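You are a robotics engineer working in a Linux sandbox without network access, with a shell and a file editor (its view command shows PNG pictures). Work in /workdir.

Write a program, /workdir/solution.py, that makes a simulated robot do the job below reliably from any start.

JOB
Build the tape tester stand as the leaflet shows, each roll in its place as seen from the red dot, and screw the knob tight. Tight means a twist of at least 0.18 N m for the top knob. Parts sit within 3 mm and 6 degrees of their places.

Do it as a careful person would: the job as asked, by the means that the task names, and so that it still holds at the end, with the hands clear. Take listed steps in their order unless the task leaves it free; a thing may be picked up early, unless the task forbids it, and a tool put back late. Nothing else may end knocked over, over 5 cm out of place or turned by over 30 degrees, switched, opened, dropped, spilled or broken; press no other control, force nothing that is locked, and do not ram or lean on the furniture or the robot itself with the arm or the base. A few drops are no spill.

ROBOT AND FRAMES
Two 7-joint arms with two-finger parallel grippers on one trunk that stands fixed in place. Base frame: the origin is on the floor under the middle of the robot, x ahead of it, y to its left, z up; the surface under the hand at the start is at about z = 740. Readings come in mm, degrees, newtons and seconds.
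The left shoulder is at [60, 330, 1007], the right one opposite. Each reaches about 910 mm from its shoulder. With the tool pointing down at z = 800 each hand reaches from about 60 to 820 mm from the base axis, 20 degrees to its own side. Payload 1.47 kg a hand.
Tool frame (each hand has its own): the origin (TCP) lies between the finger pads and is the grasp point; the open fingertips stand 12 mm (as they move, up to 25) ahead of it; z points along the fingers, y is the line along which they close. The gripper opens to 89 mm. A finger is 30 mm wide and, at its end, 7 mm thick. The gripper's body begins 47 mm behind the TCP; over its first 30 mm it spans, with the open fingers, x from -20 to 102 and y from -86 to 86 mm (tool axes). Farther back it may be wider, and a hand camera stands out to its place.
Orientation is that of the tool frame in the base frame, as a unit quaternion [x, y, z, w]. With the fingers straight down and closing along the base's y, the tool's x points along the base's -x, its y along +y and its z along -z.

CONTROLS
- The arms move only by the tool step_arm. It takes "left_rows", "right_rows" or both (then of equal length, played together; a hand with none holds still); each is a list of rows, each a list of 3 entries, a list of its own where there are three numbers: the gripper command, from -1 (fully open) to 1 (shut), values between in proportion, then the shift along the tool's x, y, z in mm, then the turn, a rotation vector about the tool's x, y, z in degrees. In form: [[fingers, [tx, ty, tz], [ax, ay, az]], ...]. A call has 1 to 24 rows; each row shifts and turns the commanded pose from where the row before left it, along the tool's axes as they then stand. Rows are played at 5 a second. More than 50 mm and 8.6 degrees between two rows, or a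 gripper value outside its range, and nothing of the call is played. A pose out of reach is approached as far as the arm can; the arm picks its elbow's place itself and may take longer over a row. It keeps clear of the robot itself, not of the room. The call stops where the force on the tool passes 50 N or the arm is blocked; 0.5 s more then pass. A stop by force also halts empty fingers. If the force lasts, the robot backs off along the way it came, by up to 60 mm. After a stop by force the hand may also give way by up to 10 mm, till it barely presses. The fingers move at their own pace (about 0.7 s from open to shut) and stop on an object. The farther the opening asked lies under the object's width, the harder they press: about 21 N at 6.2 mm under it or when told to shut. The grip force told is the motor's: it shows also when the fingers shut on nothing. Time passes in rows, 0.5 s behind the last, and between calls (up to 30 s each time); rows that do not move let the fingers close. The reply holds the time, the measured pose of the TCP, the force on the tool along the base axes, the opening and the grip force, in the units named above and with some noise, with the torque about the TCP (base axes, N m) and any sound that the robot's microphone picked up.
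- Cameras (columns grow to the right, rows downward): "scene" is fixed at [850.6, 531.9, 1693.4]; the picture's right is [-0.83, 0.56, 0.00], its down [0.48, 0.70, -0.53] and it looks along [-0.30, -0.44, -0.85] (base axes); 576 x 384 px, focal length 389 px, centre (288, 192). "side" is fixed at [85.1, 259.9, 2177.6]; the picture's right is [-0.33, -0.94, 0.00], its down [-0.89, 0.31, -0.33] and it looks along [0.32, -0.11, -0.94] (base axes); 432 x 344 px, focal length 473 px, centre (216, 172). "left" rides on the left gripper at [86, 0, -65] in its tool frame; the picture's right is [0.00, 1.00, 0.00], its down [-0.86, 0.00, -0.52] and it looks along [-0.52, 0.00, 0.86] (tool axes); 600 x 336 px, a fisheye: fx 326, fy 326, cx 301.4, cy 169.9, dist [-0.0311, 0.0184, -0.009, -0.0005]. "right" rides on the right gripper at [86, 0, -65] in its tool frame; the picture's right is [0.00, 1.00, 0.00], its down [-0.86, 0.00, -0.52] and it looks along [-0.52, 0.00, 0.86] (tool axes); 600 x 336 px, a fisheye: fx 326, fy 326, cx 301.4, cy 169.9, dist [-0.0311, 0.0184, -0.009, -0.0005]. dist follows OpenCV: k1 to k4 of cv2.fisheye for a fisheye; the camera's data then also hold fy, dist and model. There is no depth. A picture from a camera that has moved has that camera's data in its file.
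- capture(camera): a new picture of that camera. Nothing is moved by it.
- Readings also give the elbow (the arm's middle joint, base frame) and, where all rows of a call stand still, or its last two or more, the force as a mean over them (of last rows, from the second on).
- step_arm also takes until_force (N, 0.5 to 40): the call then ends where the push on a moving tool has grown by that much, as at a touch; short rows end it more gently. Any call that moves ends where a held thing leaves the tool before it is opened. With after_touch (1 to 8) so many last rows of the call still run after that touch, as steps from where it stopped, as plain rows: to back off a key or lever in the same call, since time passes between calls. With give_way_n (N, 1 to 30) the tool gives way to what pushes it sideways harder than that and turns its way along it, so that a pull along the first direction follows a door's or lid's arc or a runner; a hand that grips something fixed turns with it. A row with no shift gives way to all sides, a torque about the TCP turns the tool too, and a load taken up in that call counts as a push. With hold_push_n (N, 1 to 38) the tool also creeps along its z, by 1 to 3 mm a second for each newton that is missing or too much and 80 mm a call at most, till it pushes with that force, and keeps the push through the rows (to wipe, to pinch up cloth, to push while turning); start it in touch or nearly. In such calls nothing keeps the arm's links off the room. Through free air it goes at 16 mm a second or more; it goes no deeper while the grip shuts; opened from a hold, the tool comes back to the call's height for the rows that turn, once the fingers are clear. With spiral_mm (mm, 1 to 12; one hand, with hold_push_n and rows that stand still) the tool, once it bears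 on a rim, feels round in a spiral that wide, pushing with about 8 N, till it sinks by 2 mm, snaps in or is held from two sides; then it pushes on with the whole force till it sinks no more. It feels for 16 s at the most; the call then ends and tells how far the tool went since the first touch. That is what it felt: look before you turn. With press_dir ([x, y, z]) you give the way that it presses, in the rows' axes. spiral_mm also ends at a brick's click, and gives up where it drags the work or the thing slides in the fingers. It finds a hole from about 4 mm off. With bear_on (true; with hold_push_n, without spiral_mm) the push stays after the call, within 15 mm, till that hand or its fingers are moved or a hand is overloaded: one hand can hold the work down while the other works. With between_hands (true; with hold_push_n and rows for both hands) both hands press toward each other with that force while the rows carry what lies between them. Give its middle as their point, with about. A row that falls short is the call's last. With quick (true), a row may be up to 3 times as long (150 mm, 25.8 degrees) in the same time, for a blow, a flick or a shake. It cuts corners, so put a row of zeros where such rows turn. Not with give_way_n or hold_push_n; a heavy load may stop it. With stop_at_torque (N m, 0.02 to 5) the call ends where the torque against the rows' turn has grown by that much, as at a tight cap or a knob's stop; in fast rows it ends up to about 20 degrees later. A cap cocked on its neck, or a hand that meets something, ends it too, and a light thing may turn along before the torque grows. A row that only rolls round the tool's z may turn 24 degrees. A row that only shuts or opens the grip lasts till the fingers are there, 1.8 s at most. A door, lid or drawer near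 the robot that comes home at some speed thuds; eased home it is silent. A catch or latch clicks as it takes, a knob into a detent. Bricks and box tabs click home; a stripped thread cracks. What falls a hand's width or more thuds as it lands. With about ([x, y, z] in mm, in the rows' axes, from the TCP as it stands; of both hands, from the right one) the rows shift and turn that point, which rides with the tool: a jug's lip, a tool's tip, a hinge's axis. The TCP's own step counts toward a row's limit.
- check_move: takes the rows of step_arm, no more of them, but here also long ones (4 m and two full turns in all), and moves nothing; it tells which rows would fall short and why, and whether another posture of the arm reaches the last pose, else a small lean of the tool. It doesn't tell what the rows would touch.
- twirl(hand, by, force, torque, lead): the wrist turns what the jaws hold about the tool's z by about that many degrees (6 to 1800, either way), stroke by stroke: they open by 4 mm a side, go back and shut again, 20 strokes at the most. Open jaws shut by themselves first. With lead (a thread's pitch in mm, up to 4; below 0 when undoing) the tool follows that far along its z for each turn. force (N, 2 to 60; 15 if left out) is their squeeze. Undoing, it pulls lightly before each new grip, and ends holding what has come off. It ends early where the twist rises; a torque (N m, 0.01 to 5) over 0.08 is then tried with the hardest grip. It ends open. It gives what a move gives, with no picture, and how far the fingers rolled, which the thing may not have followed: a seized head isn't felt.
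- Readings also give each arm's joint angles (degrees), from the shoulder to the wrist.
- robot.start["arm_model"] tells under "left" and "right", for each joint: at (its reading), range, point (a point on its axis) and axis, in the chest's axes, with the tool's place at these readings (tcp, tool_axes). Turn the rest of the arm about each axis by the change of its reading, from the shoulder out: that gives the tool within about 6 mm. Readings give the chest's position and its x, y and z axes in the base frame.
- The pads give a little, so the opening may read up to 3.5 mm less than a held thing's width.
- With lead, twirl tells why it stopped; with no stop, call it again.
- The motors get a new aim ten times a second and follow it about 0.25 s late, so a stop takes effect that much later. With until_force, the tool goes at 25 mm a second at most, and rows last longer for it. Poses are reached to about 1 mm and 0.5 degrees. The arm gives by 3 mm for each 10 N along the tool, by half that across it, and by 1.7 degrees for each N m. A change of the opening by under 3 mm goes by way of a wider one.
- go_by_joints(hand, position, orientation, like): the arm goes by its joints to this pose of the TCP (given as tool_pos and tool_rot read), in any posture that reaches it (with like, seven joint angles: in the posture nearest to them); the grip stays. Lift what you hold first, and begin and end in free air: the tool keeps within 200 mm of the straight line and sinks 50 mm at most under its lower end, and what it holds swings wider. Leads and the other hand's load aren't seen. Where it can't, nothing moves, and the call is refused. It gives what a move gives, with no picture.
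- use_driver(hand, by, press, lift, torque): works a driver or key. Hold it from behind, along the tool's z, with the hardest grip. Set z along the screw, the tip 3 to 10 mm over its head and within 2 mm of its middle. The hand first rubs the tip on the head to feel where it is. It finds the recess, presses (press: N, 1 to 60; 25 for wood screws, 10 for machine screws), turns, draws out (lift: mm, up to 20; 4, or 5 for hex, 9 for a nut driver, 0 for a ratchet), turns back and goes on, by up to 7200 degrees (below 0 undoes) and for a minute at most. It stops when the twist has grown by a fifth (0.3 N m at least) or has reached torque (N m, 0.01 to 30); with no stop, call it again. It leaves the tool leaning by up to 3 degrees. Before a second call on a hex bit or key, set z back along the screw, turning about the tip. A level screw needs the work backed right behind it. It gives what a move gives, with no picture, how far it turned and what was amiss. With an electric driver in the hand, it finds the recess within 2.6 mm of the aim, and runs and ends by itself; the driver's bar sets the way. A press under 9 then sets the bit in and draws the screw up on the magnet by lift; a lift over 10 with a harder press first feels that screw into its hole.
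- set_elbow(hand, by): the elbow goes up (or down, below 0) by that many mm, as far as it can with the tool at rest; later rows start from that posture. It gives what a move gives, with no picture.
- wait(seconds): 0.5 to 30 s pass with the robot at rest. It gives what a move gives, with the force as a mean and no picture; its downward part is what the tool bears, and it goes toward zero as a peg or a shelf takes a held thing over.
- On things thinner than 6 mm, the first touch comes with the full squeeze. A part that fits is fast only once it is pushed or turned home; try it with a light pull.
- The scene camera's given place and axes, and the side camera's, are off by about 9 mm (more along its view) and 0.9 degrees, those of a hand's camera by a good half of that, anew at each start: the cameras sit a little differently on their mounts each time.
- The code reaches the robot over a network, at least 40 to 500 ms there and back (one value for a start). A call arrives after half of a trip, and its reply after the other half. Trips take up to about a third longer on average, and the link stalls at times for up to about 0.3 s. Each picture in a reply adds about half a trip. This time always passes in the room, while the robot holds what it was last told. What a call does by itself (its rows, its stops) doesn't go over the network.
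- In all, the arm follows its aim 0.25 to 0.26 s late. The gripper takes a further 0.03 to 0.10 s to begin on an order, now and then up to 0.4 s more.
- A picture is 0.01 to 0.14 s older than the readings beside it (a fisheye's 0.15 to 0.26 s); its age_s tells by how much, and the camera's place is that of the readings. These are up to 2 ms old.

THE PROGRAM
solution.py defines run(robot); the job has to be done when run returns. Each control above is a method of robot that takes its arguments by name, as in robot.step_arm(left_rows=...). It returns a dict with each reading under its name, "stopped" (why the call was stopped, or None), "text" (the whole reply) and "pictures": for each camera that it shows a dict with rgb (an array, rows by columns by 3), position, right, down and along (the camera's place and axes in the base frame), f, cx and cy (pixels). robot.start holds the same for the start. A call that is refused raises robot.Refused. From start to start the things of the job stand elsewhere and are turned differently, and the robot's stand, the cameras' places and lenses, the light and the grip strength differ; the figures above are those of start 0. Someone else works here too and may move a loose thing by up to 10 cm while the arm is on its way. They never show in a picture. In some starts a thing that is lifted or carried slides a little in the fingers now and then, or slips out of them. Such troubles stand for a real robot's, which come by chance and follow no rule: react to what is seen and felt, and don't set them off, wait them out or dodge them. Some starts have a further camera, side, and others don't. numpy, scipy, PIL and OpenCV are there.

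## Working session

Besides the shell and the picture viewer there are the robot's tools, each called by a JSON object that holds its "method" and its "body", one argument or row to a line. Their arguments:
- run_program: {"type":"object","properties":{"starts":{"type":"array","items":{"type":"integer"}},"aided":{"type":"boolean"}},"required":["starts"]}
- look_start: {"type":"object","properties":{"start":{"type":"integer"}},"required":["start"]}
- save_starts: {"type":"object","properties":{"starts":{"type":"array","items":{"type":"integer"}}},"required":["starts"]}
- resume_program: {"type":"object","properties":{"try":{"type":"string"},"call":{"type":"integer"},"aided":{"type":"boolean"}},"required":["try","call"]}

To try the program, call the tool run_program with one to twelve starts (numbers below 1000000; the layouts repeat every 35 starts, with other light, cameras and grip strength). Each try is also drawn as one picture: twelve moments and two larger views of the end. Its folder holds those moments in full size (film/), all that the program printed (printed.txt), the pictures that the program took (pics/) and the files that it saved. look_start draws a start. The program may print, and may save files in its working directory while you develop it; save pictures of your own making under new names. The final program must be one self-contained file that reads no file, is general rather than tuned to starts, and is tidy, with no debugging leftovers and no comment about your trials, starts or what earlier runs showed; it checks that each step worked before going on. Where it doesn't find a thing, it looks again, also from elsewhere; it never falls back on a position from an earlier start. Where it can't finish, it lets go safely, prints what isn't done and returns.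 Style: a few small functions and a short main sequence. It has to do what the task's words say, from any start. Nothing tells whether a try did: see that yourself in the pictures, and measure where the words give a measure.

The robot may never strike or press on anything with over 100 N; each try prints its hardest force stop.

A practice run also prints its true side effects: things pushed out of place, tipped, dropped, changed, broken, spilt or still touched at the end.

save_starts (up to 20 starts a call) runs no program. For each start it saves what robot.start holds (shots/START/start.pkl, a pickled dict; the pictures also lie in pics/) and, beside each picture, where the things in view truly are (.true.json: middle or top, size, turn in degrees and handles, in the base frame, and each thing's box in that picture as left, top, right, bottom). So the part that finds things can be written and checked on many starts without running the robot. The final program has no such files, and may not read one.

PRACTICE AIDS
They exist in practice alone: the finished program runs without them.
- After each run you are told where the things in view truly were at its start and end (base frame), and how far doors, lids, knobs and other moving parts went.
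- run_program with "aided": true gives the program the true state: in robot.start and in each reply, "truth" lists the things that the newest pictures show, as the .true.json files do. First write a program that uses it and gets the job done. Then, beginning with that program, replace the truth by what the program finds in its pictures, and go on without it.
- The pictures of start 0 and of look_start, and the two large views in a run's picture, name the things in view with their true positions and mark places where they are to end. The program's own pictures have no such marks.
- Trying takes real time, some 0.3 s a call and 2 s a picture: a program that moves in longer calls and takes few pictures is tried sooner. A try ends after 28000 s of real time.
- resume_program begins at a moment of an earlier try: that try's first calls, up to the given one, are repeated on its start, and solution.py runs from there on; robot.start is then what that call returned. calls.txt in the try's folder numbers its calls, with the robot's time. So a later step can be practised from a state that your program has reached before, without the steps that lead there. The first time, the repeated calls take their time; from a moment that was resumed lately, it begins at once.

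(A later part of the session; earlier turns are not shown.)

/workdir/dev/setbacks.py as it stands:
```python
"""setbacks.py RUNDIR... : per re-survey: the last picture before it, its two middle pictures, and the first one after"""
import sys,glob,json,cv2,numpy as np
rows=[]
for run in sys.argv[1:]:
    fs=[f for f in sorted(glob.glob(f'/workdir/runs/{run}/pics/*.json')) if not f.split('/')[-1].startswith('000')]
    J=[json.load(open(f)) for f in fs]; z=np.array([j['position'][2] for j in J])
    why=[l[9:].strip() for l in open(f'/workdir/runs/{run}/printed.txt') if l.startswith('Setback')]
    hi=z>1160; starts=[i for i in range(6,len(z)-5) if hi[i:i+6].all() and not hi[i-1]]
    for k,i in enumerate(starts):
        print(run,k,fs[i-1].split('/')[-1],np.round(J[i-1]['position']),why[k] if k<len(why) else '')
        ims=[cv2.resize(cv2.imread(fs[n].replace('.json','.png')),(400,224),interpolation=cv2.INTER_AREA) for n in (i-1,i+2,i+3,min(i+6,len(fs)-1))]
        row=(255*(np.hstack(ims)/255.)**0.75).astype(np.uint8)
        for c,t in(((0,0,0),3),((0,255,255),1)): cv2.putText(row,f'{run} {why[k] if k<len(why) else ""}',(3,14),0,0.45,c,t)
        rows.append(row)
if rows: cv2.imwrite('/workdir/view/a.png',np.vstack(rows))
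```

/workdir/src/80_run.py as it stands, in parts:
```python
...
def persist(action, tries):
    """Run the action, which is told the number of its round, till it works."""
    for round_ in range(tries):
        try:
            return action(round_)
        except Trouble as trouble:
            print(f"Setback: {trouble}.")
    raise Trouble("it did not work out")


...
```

View /workdir/view/a.png

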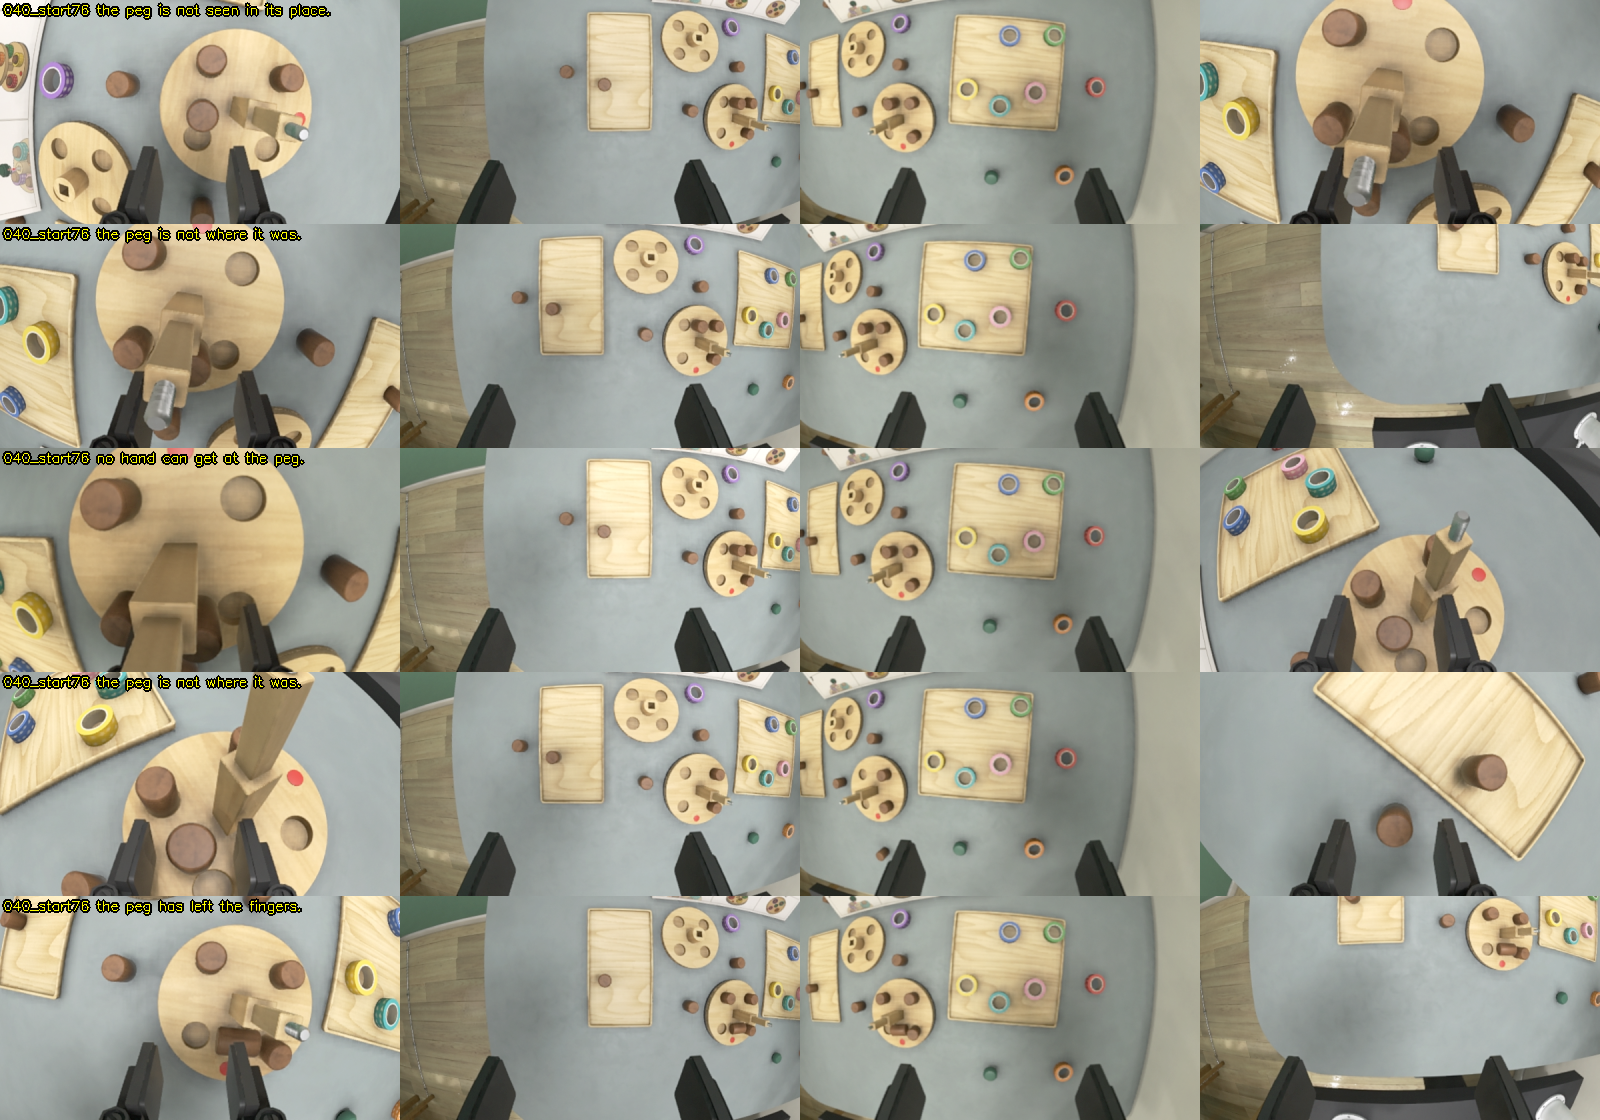

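```bash
cd /workdir
cp /tmp/final_v040.py dev/final_v040.txt; rm -rf /tmp/src_v040; cp -r src /tmp/src_v040
for d in runs/0{19,21,30,34,38,39,40}_*; do n=$(grep -h -i "setback" $d/printed.txt | sed 's/Setback: //' | sort | uniq -c | tr -s ' ' | tr '\n' ';'); [ -n "$n" ] && echo "$(basename $d): $n"; done; echo; cat dev/t_cover.py; cat dev/base.py; cat src/90_dev.py; cat dev/resume.sh dev/build.sh
```

```text
034_start46:  1 the peg is not where it was.;
034_start47:  1 the peg is not where it was.;
034_start49:  1 the peg is not where it was.;
034_start54:  1 the peg does not go in.; 1 the peg is not where it was.;
038_start57:  1 the peg is not where it was.;
038_start58:  1 the peg has left the fingers.; 1 the peg is not seen in its place.; 1 the peg is not where it was.; 1 the shelf has left the fingers.;
038_start61:  1 the arm fell short.;
038_start62:  1 the shelf is not where it was.;
038_start64:  1 the peg has left the fingers.; 1 the peg is not seen in its place.; 1 the peg is not where it was.;
038_start67:  1 the roll has left the fingers.;
039_start58:  3 the peg has left the fingers.; 1 the peg is not where it was.;
039_start64:  1 the knob has left the fingers.;
039_start67:  1 the green is not where it was.;
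040_start68:  1 the peg is not seen in its place.; 1 the peg is not where it was.;
040_start69:  1 the foot is not where it was.;
040_start70:  1 the roll has left the fingers.;
040_start71:  1 the peg has left the fingers.;
040_start72:  1 the peg has left the fingers.; 1 the peg is not seen in its place.;
040_start73:  1 the peg is not where it was.;
040_start74:  1 the peg is not where it was.;
040_start76:  10 no hand can get at the peg.; 1 the peg has left the fingers.; 2 the peg is not seen in its place.; 2 the peg is not where it was.;
040_start79:  1 the pink is not where it was.;

exec(open('/workdir/dev/base.py').read())
from multiprocessing import Pool
ST=[pickle.loads(min(pickle.load(open(f,'rb')).items())[1]) for f in sorted(glob.glob('/workdir/runs/02[018]*/states.pkl'))]
def mkworld(S): return World(**S["world"], stand=Stand(**S["stand"]), loose=[Part(**p) for p in S["loose"]])
def case(seed):
    import copy
    r=np.random.default_rng(seed); w=mkworld(copy.deepcopy(ST[r.integers(len(ST))])); tier=int(r.integers(2)); n=int(r.integers(4))
    kind='peg'
    if tier:
        w.stand.pegs[0].extend(range(4)); w.stand.rolls[0].extend(range(4)); w.stand.decks.append(w.stand.seat('shelf',0))
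        w.loose=[p for p in w.loose if p.kind!='shelf']
    w.stand.pegs[tier].extend(range(n))
    deck=w.stand.decks[-1]
    while True:
        spot=w.floor(deck[:3]+(68,60)[tier]*np.sqrt(r.uniform())*heading(r.uniform(0,360)),90)
        p=Part(kind,resting(kind,spot,90,r.uniform(0,360)),kind)
        pts=placed(np.vstack([circle(h*UP,12.5,24) for h in np.linspace(0,38,14)]),p.place)
        loc=(pts-deck[:3])@attitude(deck)
        ok=(abs(loc[:,:2]).max(1).min()>9) if tier==0 else norm(loc[:,:2]).min()>14.6
        ok&=all(norm((pts-w.stand.mouths(tier)[i])[:,:2]).min()>13 for i in range(n))
        if ok: break
    w.loose.append(p)
    ways=plans(w,p,None,'left')
    best=min(ways,key=lambda t:t[0]) if ways else None
    return seed,tier,n,round(norm((spot-deck[:3])[:2])),round(abs(wrap(2*(p.place[5]-bearing(spot-deck[:3])))/2)),round(bearing(spot-deck[:3])),best and round(best[0]),best and round(best[3])
if __name__=='__main__':
    t=time.time()
    with Pool(2) as P: R=P.map(case,range(int(sys.argv[1])))
    bad=[r[:6] for r in R if r[6] is None]
    print('no plan',len(bad),'of',len(R),'only lay down',sum(r[7]==0 for r in R),'t',time.time()-t); print(bad[:40])
import sys,time,pickle,glob; sys.path.insert(0,'/workdir/dev')
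for f in sorted(glob.glob('/workdir/src/[0-8]*.py')): exec(compile(open(f).read(),f,'exec'))
from mont import *
np.set_printoptions(suppress=True,precision=2,linewidth=200)
def draw(view,items,zoom=3,box=None):
    im=cv2.resize(np.ascontiguousarray(view.picture['rgb']),None,fx=zoom,fy=zoom,interpolation=cv2.INTER_CUBIC)
    allp=[]
    for o,p in items:
        o,_=in_sight(view,o,p)
        px=view.project(placed(o[:,:3],p));allp.append(px)
        for u in px: cv2.circle(im,tuple(np.round((u+.5)*zoom-.5).astype(int)),1,(0,255,255),-1)
    if box:
        c=np.clip(np.vstack(allp).mean(0),box,[600-box,336-box]).astype(int)
        im=im[(c[1]-box)*zoom:(c[1]+box)*zoom,(c[0]-box)*zoom:(c[0]+box)*zoom]
    return im
def mk(s,m,grey): return View(s['pic'],np.array(s['r'][s['side']+'_tool_pos']),m,grey)
def m0(s): return np.r_[stated_axes(s['pic'])@(s['pic']['position']-s['r'][s['side']+'_tool_pos']),0,0,0]
def views(run):
    V=pickle.load(open(glob.glob(f'/workdir/runs/{run}*/views.pkl')[0] if '/' not in run else run+'/views.pkl','rb'))
    return V
def vw(d): return View(d['pic'],d['tcp'],d['mount'],d['grey'])
def gamma(im,g=0.55): return (255*(im/255.)**g).astype(np.uint8)
def save(name,ims,cols):
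    h=max(i.shape[0] for i in ims);w=max(i.shape[1] for i in ims)
    rows=-(-len(ims)//cols);out=np.zeros((rows*h,cols*w,3),np.uint8)
    for k,i in enumerate(ims): out[k//cols*h:k//cols*h+i.shape[0],k%cols*w:k%cols*w+i.shape[1]]=i
    cv2.imwrite('/workdir/view/'+name+'.png',out[...,::-1])
def label(im,t):
    im=np.ascontiguousarray(im);cv2.putText(im,str(t),(3,14),0,0.45,(0,0,0),3);cv2.putText(im,str(t),(3,14),0,0.45,(255,255,0),1);return im
def draw_fit(d,f,zoom=4,box=45,place=None,outline=None,g=0.6):
    v=vw(d);o=f['outline'].astype(float) if outline is None else outline;p=f['place'] if place is None else place
    im=gamma(cv2.resize(np.ascontiguousarray(v.picture['rgb']),None,fx=zoom,fy=zoom,interpolation=cv2.INTER_CUBIC),g)
    oo,_=in_sight(v,o,p);px=v.project(placed(oo[:,:3],p))
    for u in px: cv2.circle(im,tuple(np.round((u+.5)*zoom-.5).astype(int)),1,(0,255,255),-1)
    if box:
        c=np.clip(px.mean(0) if len(px) else np.array([300,168]),box,[600-box,336-box]).astype(int)
        im=im[(c[1]-box)*zoom:(c[1]+box)*zoom,(c[0]-box)*zoom:(c[0]+box)*zoom]
    return im
def surveys(run):
    """lists of 6 survey views (dicts), in order"""
    V=views(run); out=[]; cur=[]
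    for i,d in enumerate(V):
        d['i']=i
        if abs(d['pose'][2]-1105)<4 and abs(wrap(d['pose'][3]))<3 and d['pose'][4]>10:
            cur.append(d)
            if len(cur)==6: out.append(cur); cur=[]
        else: cur=[]
    last={d['side']:d['mount'] for d in V}
    for s in out:
        for d in s: d['mount']=last[d['side']]
    return out
def ortho(vs,cells,h=20):
    tot=0;w=1e-6
    for v in vs:
        px=v.project(cells+h*UP); wt=(unit(v.eye-cells)[...,2]**12*v.read(v.clear,px))[...,None]
        tot=tot+wt*v.read(v.rgb,px); w=w+wt
    return np.clip(tot/w*130,0,255).astype(np.uint8)
def up(im): return np.ascontiguousarray(im[::-1,::-1])


# ---- development logging (not part of the final program)
import pickle as _pk, sys as _sys, time as _time, traceback as _tb
np.set_printoptions(suppress=True, precision=2, linewidth=220)
_LOG = open("log.txt", "w"); _V = []; _N = [0]; _ST = {}
def _log(*a): print(*a, file=_LOG, flush=True)
def _wrap(name, show, owner=None):
    f = getattr(owner, name) if owner else globals()[name]
    def g(*a, **k):
        r = f(*a, **k); show(r, *a, **k); return r
    setattr(owner, name, g) if owner else globals().__setitem__(name, g)
_call = Hand.call
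def _c(self, control, **a):
    _N[0] += 1; aim = self.aim.copy()
    try: return _call(self, control, **a)
    finally:
        r = self.reply; s = self.side; e = self.pose - aim; e[3] = wrap(e[3]); e *= control != "go_by_joints"
        o = {k: v for k, v in a.items() if k not in (s + "_rows", "hand", "position", "like", "orientation", "press_dir", "seconds")}
        extra = [l for l in r.get("text", "").split("\n") if l and not l.startswith(("left_", "right_", "chest", "time", "stopped", "truth")) and "joints allow a turn" not in l]
        _log(f"#{_N[0]} {r['time_s']} {s[0]} {control[:4]} {o or ''} at {self.pose.round(1)} e {e[:3].round(1)} w {self.width}/{self.squeeze} F {r[s+'_force']}" + (f" T {r[s+'_torque']}" if control == "twirl" or "stop_at_torque" in a else ""), ("TOUCH" if "changed by as much" in (r["stopped"] or "") else (r["stopped"] or "")[:300]), str(extra)[:400] if extra else "")
Hand.call = _c
def _look(v, hand):
    _N[0] += 1; v.n = len(_V)
    _V.append(dict(pic=v.picture, tcp=v.tcp, mount=hand.mount, grey=hand.grey, side=hand.side, pose=hand.pose, call=_N[0], fits=[], hold=hand.hold and vars(hand.hold)))
_wrap("look", _look, Hand)
def _fit(r, view, outline, guess, free):
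    who = _sys._getframe(2).f_code.co_name; who = _sys._getframe(3).f_code.co_name if who in ("measure", "<genexpr>") else who
    _V[view.n]["fits"].append(dict(who=who, outline=outline.astype(np.float32), guess=guess.copy(), free=free, place=r[0].copy(), share=r[1]))
    if who != "find_parts": _log(f"   fit v{view.n} {who} {r[0].round(1)} d {r[0] - guess} q {r[1]:.2f}")
_wrap("fit", _fit)
_wrap("solve_mount", lambda r, *a: _log("   mount", *r))
_wrap("take_stock", lambda r, w, v: _log("STOCK", w.leaflet, w.back, [(p.name, *p.place[:3].round().astype(int).tolist(), *([round(p.tilt()), round(p.place[5])] if p.tilt() else [])) for p in w.loose]))
_wrap("choose", lambda r, *a: (r[3].tilt() or r[4] is None) and _log("VIA", r[0], r[1].round(), "tip_by", round(r[2]), r[3].name, r[3].spot().round(), round(r[3].tilt())))
_wrap("identify", lambda r, w, v, p: r[0].tilt() and _log("TIPPED", p.name, r[0].spot().round(), round(r[0].tilt()), round(r[0].place[5]), round(r[1], 2)))
_wrap("find_stand", lambda r, *a: r > 3 and _log("MOVED stand", r))
_wrap("check_hold", lambda r, h, v: r > 2 and _log("SLID", r, h.hold))
_ds = do_step
def do_step(hands, world, name, index, round_):
    _log(f"STEP {name} {index} round {round_} call {_N[0]}"); _ST[_N[0]] = _pk.dumps(dict(
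        hands={s: {k: (vars(v) if isinstance(v, Hold) else v) for k, v in vars(h).items() if k not in ("robot", "reply")} for s, h in hands.items()},
        stand={**vars(world.stand), "knob": None}, loose=[vars(p) for p in world.loose], world={k: v for k, v in vars(world).items() if k not in ("stand", "loose")}, step=(name, index)))
    _ds(hands, world, name, index, round_)
_ti = Trouble.__init__
def _t(self, *a): _log("TROUBLE", *a); _ti(self, *a)
Trouble.__init__ = _t
_run = run
def run(robot):
    t = _time.time()
    try: _run(robot)
    except SystemExit: pass
    except BaseException: _log(_tb.format_exc()); print(_tb.format_exc()[-700:])
    _log("END real", round(_time.time() - t), "cpu", round(_time.process_time()))
    _pk.dump(_V, open("views.pkl", "wb")); _pk.dump(_ST, open("states.pkl", "wb"))
#!/bin/bash
# resume.sh RUN CALL [extra files]: builds a dev solution.py that goes on from the saved state at that call
cd /workdir
python - "$1" "$2" <<'P'
import sys,glob,pickle,base64
st=pickle.load(open(glob.glob(f'/workdir/runs/{sys.argv[1]}*/states.pkl')[0],'rb'))
call=int(sys.argv[2])
open('/tmp/res.py','w').write(f'''
import base64
_S = _pk.loads(base64.b64decode({base64.b64encode(st[call])!r})); _N[0] = {call}
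STEPS = STEPS[len(STEPS) - len(_S["world"]["wanted"]):]
def get_ready(hands, wanted, round_):
    for s, h in hands.items():
        vars(h).update(_S["hands"][s]); h.hold = h.hold and Hold(**h.hold)
    return World(**{{**_S["world"], "wanted": wanted}}, stand=Stand(**_S["stand"]), loose=[Part(**p) for p in _S["loose"]])
''')
P
shift; shift
dev/build.sh dev /tmp/res.py "$@"
#!/bin/bash
# build.sh [dev [extra files]] : concatenates src into solution.py
cd /workdir
cat src/[0-8]*.py > solution.py
if [ "$1" = dev ]; then shift; cat src/90_dev.py "$@" >> solution.py; fi
python -m py_compile solution.py && wc -l solution.py
```

```bash
cd /workdir && for f in runs/0{19,20,21,28,29,30,34,39}_*/log.txt; do grep -n -B1 -A0 "TROUBLE.*left the fingers\|TROUBLE.*not seen in its\|TROUBLE.*askew\|SLID" $f | grep -v "^--" | cut -c1-190 | sed "s|^|$(basename $(dirname $f)) |"; done | head -150
```

```text
019_start2 164-#144 248.1 l go_b  at [644.8  94.7 984.5 -80.   25. ] e [ 0. -0. -0.] w 18.2/2.4 F [-0.4, 0.3, 0.3]  ['heard: thud']
019_start2 165:TROUBLE the peg has left the fingers
019_start3 150-#132 223.5 l go_b  at [595.2 144.1 985.2 -89.8  25. ] e [ 0. -0.  0.] w 25.4/28.3 F [0.1, 1.3, -0.2]  
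019_start3 151:TROUBLE the peg has left the fingers
019_start5 186-   fit v32 check_hold [ 552.    87.5  774.8   -4.4    5.3 -437.8] d [-3.78 -3.16  2.94 -4.4   5.26  0.  ] q 0.96
019_start5 187:SLID 12.669890932775905 Hold(kind='peg', offset=array([-15.17,   0.18,  39.96]), lean=np.float64(28.066752709767968), twist=np.float64(-297.76244354248047))
020_start12 128-   fit v23 check_hold [ 435.9  146.8  937.5    1.1   -1.  -272. ] d [ 1.38  0.62 -2.4   1.14 -0.95  0.  ] q 1.00
020_start12 129:SLID 2.9595502352230247 Hold(kind='peg', offset=array([-16.98,   0.61,  45.25]), lean=25.0, twist=np.float64(-322.1587209701538))
020_start12 463-   fit v74 check_hold [ 512.3  194.3  852.8    0.9   -2.4 -285.2] d [ 1.88  0.6  -2.91  0.85 -2.37  0.  ] q 1.00
020_start12 464:SLID 3.4865172185841526 Hold(kind='peg', offset=array([-17.54,   0.73,  45.52]), lean=25.0, twist=np.float64(-305.0393486022949))
020_start12 631-   fit v99 check_hold [461.9 227.6 880.4   1.3   0.2  50. ] d [ 0.09 -1.29 -3.09  1.31  0.23  0.  ] q 0.79
020_start12 632:SLID 3.2120599554789253 Hold(kind='roll', offset=array([-12.56,   0.04,  34.32]), lean=25.0, twist=np.float64(-50.10512161254883))
020_start12 651-#548 1010.8 r step  at [758.9  79.8 775.2  10.   35. ] e [-0.3  0.3 -0.6] w 31.5/28.2 F [0.2, -0.1, 0.3]  
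020_start12 652:TROUBLE the knob has left the fingers
020_start12 803-#712 1273.2 l go_b  at [417.3  19.8 985.1  10.   25.3] e [-0. -0.  0.] w 34.0/27.9 F [-0.1, 0.2, -0.8]  
020_start12 804:TROUBLE the knob has left the fingers
020_start14 76-   fit v15 check_hold [ 552.3  -15.3  770.    -3.5    2.  -181.9] d [-1.86 -3.13 -0.76 -3.52  2.02  0.  ] q 0.93
020_start14 77:SLID 2.7344980926658926 Hold(kind='peg', offset=array([-16.48,   0.04,  44.73]), lean=25.0, twist=np.float64(-62.06272506713867))
020_start15 501-   fit v77 check_hold [446.5   1.9 855.8   1.3   7.7 -78.1] d [-2.36  0.43  0.12  1.33  7.65  0.  ] q 0.96
020_start15 502:SLID 4.952513660105591 Hold(kind='peg', offset=array([-15.63,   0.07,  44.98]), lean=np.float64(29.272307181519523), twist=np.float64(-68.24019062519073))
020_start15 677-   fit v103 check_hold [ 397.2  -39.2  950.4   -2.4    0.4 -211. ] d [-0.27 -0.88 -1.7  -2.4   0.43  0.  ] q 0.90
020_start15 678:SLID 3.067493882866847 Hold(kind='roll', offset=array([-11.94,  -0.06,  32.1 ]), lean=np.float64(26.623855067850123), twist=np.float64(-290.9258460998535))
020_start16 114-   fit v21 check_hold [ 515.6  -98.2  941.8    0.9   -4.8 -205.6] d [ 2.74  0.78 -0.54  0.86 -4.82  0.  ] q 1.00
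020_start16 115:SLID 3.4056426847409713 Hold(kind='peg', offset=array([-8.66,  0.27, 41.28]), lean=np.float64(14.54289992350099), twist=np.float64(-35.7457389831543))
020_start16 163-   fit v30 check_hold [ 519.3  -98.5  942.2    1.4   -7.6 -501.9] d [ 3.82  1.    0.06  1.35 -7.55  0.  ] q 0.93
020_start16 164:SLID 3.824494040102868 Hold(kind='peg', offset=array([-10.5 ,   0.27,  40.35]), lean=np.float64(14.640361688876844), twist=np.float64(-332.0126037597656))
020_start17 391-   fit v62 check_hold [ 449.4  175.4  854.9    1.9    5.2 -361.1] d [-3.5   1.13 -1.04  1.88  5.19  0.  ] q 0.89
020_start17 392:SLID 2.2215624606292175 Hold(kind='peg', offset=array([-9.04,  0.16, 41.58]), lean=np.float64(13.720447917693248), twist=np.float64(-341.2032279968262))
020_start9 460-   fit v77 check_hold [ 392.7  120.   942.5    2.2    3.8 -332.6] d [-2.07  0.34  0.46  2.21  3.8   0.  ] q 0.86
020_start9 461:SLID 2.990671147842219 Hold(kind='peg', offset=array([-7.49,  0.5 , 41.12]), lean=np.float64(14.108826770195343), twist=np.float64(-302.41220808029175))
021_start19 306-   fit v49 check_hold [517.9  12.8 950.5  -3.5   0.   23.3] d [ 0.08 -1.43 -3.62 -3.47  0.01  0.  ] q 0.78
021_start19 307:SLID 3.07821868169661 Hold(kind='roll', offset=array([-8.1 ,  0.03, 32.75]), lean=12.0, twist=np.float64(-66.53923416137695))
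021_start19 367-#314 544.1 r step  at [492.4 332.6 830.7  59.8  24.9] e [ 1.3 -0.   0.7] w 25.5/28.3 F [0.0, 0.1, 0.6]  
021_start19 368:TROUBLE the peg has left the fingers
021_start19 434-#378 647.0 l step  at [505.6 215.3 830.9  39.9  25. ] e [-0.3 -2.   0.9] w 26.2/28.0 F [-0.2, 0.1, -0.7]  
021_start19 435:TROUBLE the peg has left the fingers
021_start20 96-#86 146.0 l go_b  at [515.5 -47.7 985.5  -0.   25. ] e [ 0. -0.  0.] w 26.1/26.1 F [0.1, -0.3, -1.3]  
021_start20 97:TROUBLE the peg has left the fingers
021_start21 100-#96 180.6 l go_b  at [524.1  55.7 985.1 -79.7  25.1] e [ 0. -0.  0.] w 22.9/1.8 F [0.6, -0.2, -0.7]  ['heard: thud']
021_start21 101:TROUBLE the peg has left the fingers
021_start25 409-   fit v66 check_hold [548.8 106.6 895.8  -0.2  -0.1  84.8] d [ 0.11  0.2  -6.45 -0.16 -0.13 -4.46] q 0.92
021_start25 410:SLID 6.4900515413651725 Hold(kind='shelf', offset=array([-30.56,   0.55,  52.65]), lean=35.0, twist=np.float64(-44.48157209114537))
021_start25 424-   fit v67 check_hold [359.   51.3 921.2   0.2   0.2 -90.9] d [-0.05  0.43 -3.02  0.2   0.19 -0.  ] q 0.85
021_start25 425:SLID 3.0757792144297684 Hold(kind='shelf', offset=array([-32.55,   0.31,  54.98]), lean=35.0, twist=np.float64(-44.50778024931091))
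021_start26 269-   fit v47 check_hold [ 491.4   35.9  950.9   -1.6    1.9 -376.3] d [ 0.18  0.14 -1.37 -1.6   1.91  0.  ] q 0.79
021_start26 270:SLID 2.0922418310528386 Hold(kind='roll', offset=array([-16.47,   0.04,  30.16]), lean=35.0, twist=np.float64(-236.24444198608398))
021_start29 72-#66 109.2 l go_b  at [435.5  74.5 985.2 -80.2  35.1] e [ 0. -0.  0.] w 26.1/22.3 F [0.3, -0.5, -0.5]  
021_start29 73:TROUBLE the peg has left the fingers
021_start29 173-#159 275.9 l step  at [509.4 403.6 984.9 -50.   24.8] e [ 1.1  1.9 -0.1] w 25.6/21.5 F [0.4, -1.2, -0.3]  
021_start29 174:TROUBLE the peg has left the fingers
028_start19 139-#124 216.4 l step  at [471.7 -10.1 868.6   0.2  34.9] e [0.  0.  0.1] w 36.2/0.2 F [-0.7, -0.8, -0.3]  
028_start19 140:TROUBLE the peg has left the fingers
028_start19 411-   fit v66 check_hold [517.6  19.8 898.5   0.   -0.  -10.2] d [-0.06 -0.12 -2.87  0.   -0.01 -1.09] q 0.85
028_start19 412:SLID 2.845834710691475 Hold(kind='shelf', offset=array([-21.9 ,   0.06,  55.42]), lean=np.float64(25.0), width=29, twist=np.float64(-21.70619982058024))
028_start19 700-#601 1036.3 r step  at [ 673.7 -102.1  983.3   19.9   -0.1] e [ 0.9  0.8 -1.7] w 40.6/0.1 F [-0.9, 0.1, 0.8]  
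028_start19 701:TROUBLE the knob has left the fingers
028_start20 693-   fit v112 check_hold [588.5 -53.2 948.8   1.    0.9  57.3] d [ 1.16 -0.74 -2.94  1.02  0.86  0.  ] q 0.85
028_start20 694:SLID 3.6388274960941547 Hold(kind='roll', offset=array([-14.19,   0.35,  33.43]), lean=np.float64(25.0), width=43, twist=np.float64(-72.79336470766567))
028_start21 199-   fit v36 check_hold [ 548.3   28.6  936.     0.9   -2.5 -261.3] d [ 1.45  0.84 -3.34  0.91 -2.49  0.  ] q 1.00
028_start21 200:SLID 2.449863786749862 Hold(kind='peg', offset=array([-16.49,   0.33,  45.61]), lean=np.float64(25.0), width=26, twist=np.float64(-101.38533179364083))
028_start21 266-   fit v46 check_hold [443.8   9.5 947.7   0.    1.3  10.7] d [-1.89  0.07 -3.31  0.    1.27  0.  ] q 0.85
028_start21 267:SLID 3.1632314078275354 Hold(kind='roll', offset=array([-13.46,  -0.02,  33.91]), lean=np.float64(25.0), width=43, twist=np.float64(10.834366500568603))
028_start29 73-#68 117.1 l step  at [433.7  71.8 875.2 -79.9  35. ] e [ 0.1 -0.3  1. ] w 36.0/0.1 F [0.7, -0.8, 0.1]  
028_start29 74:TROUBLE the peg has left the fingers
028_start31 105-#95 191.5 l step  at [ 527.3  -10.   820.  -120.2   24.9] e [-1.1 -0.1 -0.3] w 36.0/0.1 F [-0.7, 0.1, -0.3]  
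028_start31 106:TROUBLE the peg has left the fingers
029_start29 68-#134 239.7 r step  at [432.7  70.8 827.7 -60.   25.1] e [-0.2 -0.1 -0.1] w 35.9/0.1 F [0.4, 0.2, 0.3]  
029_start29 69:TROUBLE the peg has left the fingers
029_start29 114-#178 316.6 l step  at [441.1 340.9 916.3  -0.  -31.9] e [-0.2  0.  -0.2] w 36.8/0.0 F [-0.6, -0.3, 0.0]  
029_start29 115:TROUBLE the peg has left the fingers
030_start33 302-   fit v51 check_hold [505.7 -54.6 950.    0.4   2.1 254.1] d [ 0.28 -0.35 -1.03  0.39  2.13  0.  ] q 0.93
030_start33 303:SLID 2.0101197026521898 Hold(kind='roll', offset=array([-12.84,  -0.18,  33.37]), lean=np.float64(25.0), width=43, twist=np.float64(84.37675090547648))
030_start33 371-   fit v61 check_hold [ 423.1 -225.1  922.3   -0.1    0.4  -14.1] d [-0.65 -0.05 -7.56 -0.06  0.4  -0.58] q 0.69
030_start33 372:SLID 7.5958701901468135 Hold(kind='shelf', offset=array([-24.84,  -0.04,  57.89]), lean=np.float64(25.0), width=29, twist=np.float64(-22.21817848425834))
030_start35 350-#301 620.7 l step  at [697.7 175.3 837.1 -20.   12.1] e [ 0.1 -0.4 -1.2] w 38.7/0.1 F [0.0, 0.1, 0.4]  
030_start35 351:TROUBLE the shelf has left the fingers
030_start39 71-#66 121.9 l step  at [ 552.   -11.6  881.7 -120.    25.1] e [-0.1  0.  -0.3] w 36.1/0.1 F [0.1, 0.7, 0.6]  
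030_start39 72:TROUBLE the peg has left the fingers
030_start39 380-   fit v61 check_hold [510.5 -78.7 794.8  -3.2   1.2 -91.3] d [-1.01 -2.93 -3.38 -3.21  1.18  0.  ] q 0.92
030_start39 381:SLID 2.6828653888765115 Hold(kind='roll', offset=array([-17.25,  -0.13,  30.51]), lean=np.float64(35.0), width=43, twist=np.float64(-161.17326038830666))
030_start39 436-#380 727.4 l step  at [775.3 397.4 968.1  19.8  25. ] e [-0.7  0.1 -3.9] w 36.3/0.1 F [0.7, 0.8, -0.3]  
030_start39 437:TROUBLE the peg has left the fingers
030_start39 596-#523 982.3 l step  at [437.5 103.8 987.9 -77.9  24.5] e [2.2 4.7 2.1] w 36.3/0.1 F [0.4, -0.5, 0.5]  
030_start39 597:TROUBLE the peg has left the fingers
030_start42 456-   fit v74 check_hold [ 520.4  -11.7  937.3   -0.7   -0.8 -118.1] d [ 0.38 -0.64 -2.89 -0.71 -0.84  0.  ] q 1.00
030_start42 457:SLID 3.1027804169885944 Hold(kind='peg', offset=array([-17.49,   0.2 ,  44.93]), lean=np.float64(25.0), width=26, twist=np.float64(-78.23588521123071))
030_start42 687-#589 1111.3 r step  at [555.  106.7 985.3  40.1   0.3] e [-0.1  0.1  0.1] w 41.4/0.0 F [-0.2, 0.0, -0.4]  
030_start42 688:TROUBLE the knob has left the fingers
030_start43 165-   fit v28 check_hold [428.7  72.6 937.6   0.6  -0.1  41.8] d [ 0.22  0.38 -3.32  0.58 -0.1   0.  ] q 0.93
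030_start43 166:SLID 3.3170127051562814 Hold(kind='peg', offset=array([-17.81,   0.1 ,  44.45]), lean=np.float64(25.0), width=26, twist=np.float64(-38.44469255747339))
034_start44 324-   fit v52 check_hold [452.2 144.5 799.6  -2.2  -0.  -40.9] d [-0.02  0.23 -0.44 -2.23 -0.01  0.  ] q 0.85
034_start44 325:SLID 2.1660663307066232 Hold(kind='roll', offset=array([-12.35,  -0.07,  32.19]), lean=np.float64(25.0), width=43, twist=np.float64(48.81471811139427))
034_start44 447-   fit v71 check_hold [394.4 120.4 941.7   2.5   4.2  27.2] d [-2.23  1.38 -0.18  2.46  4.24  0.  ] q 0.68
034_start44 448:SLID 7.749401165637157 Hold(kind='peg', offset=array([-10.98,  -0.08,  42.  ]), lean=np.float64(17.125469166406845), width=26, twist=np.float64(57.2550719052671))
034_start47 594-   fit v95 check_hold [442.4 259.2 944.6  12.8   4.7  51.8] d [-2.43  4.56 -3.49 12.79  4.67  0.  ] q 0.72
034_start47 595:SLID 2.3123887261552856 Hold(kind='roll', offset=array([-18.55,   0.54,  34.18]), lean=np.float64(35.0), width=43, twist=np.float64(121.79597527138323))
034_start50 344-   fit v54 check_hold [563.2 -80.8 925.5  -0.7   0.2  30.3] d [ 0.08 -0.16 -2.93 -0.65  0.15  1.71] q 0.77
034_start50 345:SLID 2.9908454227718675 Hold(kind='shelf', offset=array([-23.3 ,   0.08,  54.89]), lean=np.float64(25.0), width=29, twist=np.float64(-46.59751795198933))
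034_start51 360-   fit v56 check_hold [415.6  49.1 927.7  -0.2   0.4   8. ] d [-0.09 -0.07 -4.   -0.22  0.39 -1.69] q 0.74
034_start51 361:SLID 3.9976611303655725 Hold(kind='shelf', offset=array([-11.7 ,   0.01,  55.99]), lean=np.float64(12.0), width=29, twist=np.float64(-21.794183116873448))
034_start54 89-   fit v16 check_hold [ 519.8   72.8  943.2    3.1   -0.  -103.2] d [ 0.18 -0.15  2.29  3.14 -0.    0.  ] q 0.89
034_start54 90:SLID 5.424641542246288 Hold(kind='peg', offset=array([-14.22,  -0.12,  39.86]), lean=np.float64(28.127200889005902), width=26, twist=np.float64(-13.108156679198842))
034_start54 101-   fit v18 check_hold [559.4  54.7 766.4   1.1   0.4 -83.2] d [-0.61  1.35 -4.63  1.07  0.39  0.  ] q 0.96
034_start54 102:SLID 2.9619808965627366 Hold(kind='peg', offset=array([-15.64,  -0.08,  42.19]), lean=np.float64(28.127200889005902), width=26, twist=np.float64(-13.108156679198842))
039_start58 480-#415 884.9 l step  at [492.8 356.1 966.2 -49.9  24.9] e [-0.7  0.1 -2.6] w 36.1/0.0 F [-0.2, -0.4, -0.6]  
039_start58 481:TROUBLE the peg has left the fingers
039_start58 518-#451 952.6 l step  at [825.6 229.3 829.8 -39.9  35.2] e [-1.7  0.  -0.3] w 36.0/0.0 F [0.1, -0.5, 0.3]  
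039_start58 519:TROUBLE the peg has left the fingers
039_start58 634-#554 1180.6 l step  at [438.7  69.8 889.7  30.  -33. ] e [0.  0.1 0.1] w 36.6/0.0 F [0.3, -0.8, -1.0]  
039_start58 635:TROUBLE the peg has left the fingers
039_start64 334-   fit v54 check_hold [281.9 122.  927.2  -0.7   0.5  29.6] d [-0.34 -0.65 -5.38 -0.66  0.52 -0.47] q 0.74
039_start64 335:SLID 5.429959608786128 Hold(kind='shelf', offset=array([-12.78,   0.13,  56.57]), lean=np.float64(12.0), width=29, twist=np.float64(-22.194131456875102))
039_start64 642-#541 1111.8 l step  at [592.4  98.6 985.5  11.7  -0.1] e [0.  0.  0.1] w 40.3/0.0 F [-0.3, 0.8, -0.8]  
039_start64 643:TROUBLE the knob has left the fingers
```

```bash
cd /workdir && python dev/setbacks.py 038_start67 040_start70 040_start71 040_start72 040_start68; head -5 runs/040_start76/calls.txt; sed -n 175,185p runs/040_start76/calls.txt | cut -c1-250
```

```text
038_start67 0 330_left.json [ 510. -135.  868.] the roll has left the fingers.
040_start70 0 514_right.json [ 406. -183.  868.] the roll has left the fingers.
040_start71 0 084_left.json [726.  84. 880.] the peg has left the fingers.
040_start72 0 148_right.json [653.  67. 911.] the peg is not seen in its place.
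040_start72 1 504_left.json [897. 465. 887.] the peg has left the fingers.
040_start68 0 098_left.json [716. 416. 909.] the peg is not where it was.
040_start68 1 181_right.json [ 452.   -2. 1051.] the peg is not seen in its place.
1 4.0 s go_by_joints
2 7.6 s go_by_joints
3 8.7 s wait
4 8.8 s capture
5 10.1 s wait
175 304.0 s capture
176 320.1 s go_by_joints
177 322.1 s go_by_joints
178 323.3 s step_arm
179 325.4 s go_by_joints
180 327.1 s go_by_joints
181 329.4 s go_by_joints
182 335.5 s step_arm
183 336.6 s wait
184 336.7 s capture
185 340.3 s step_arm
```

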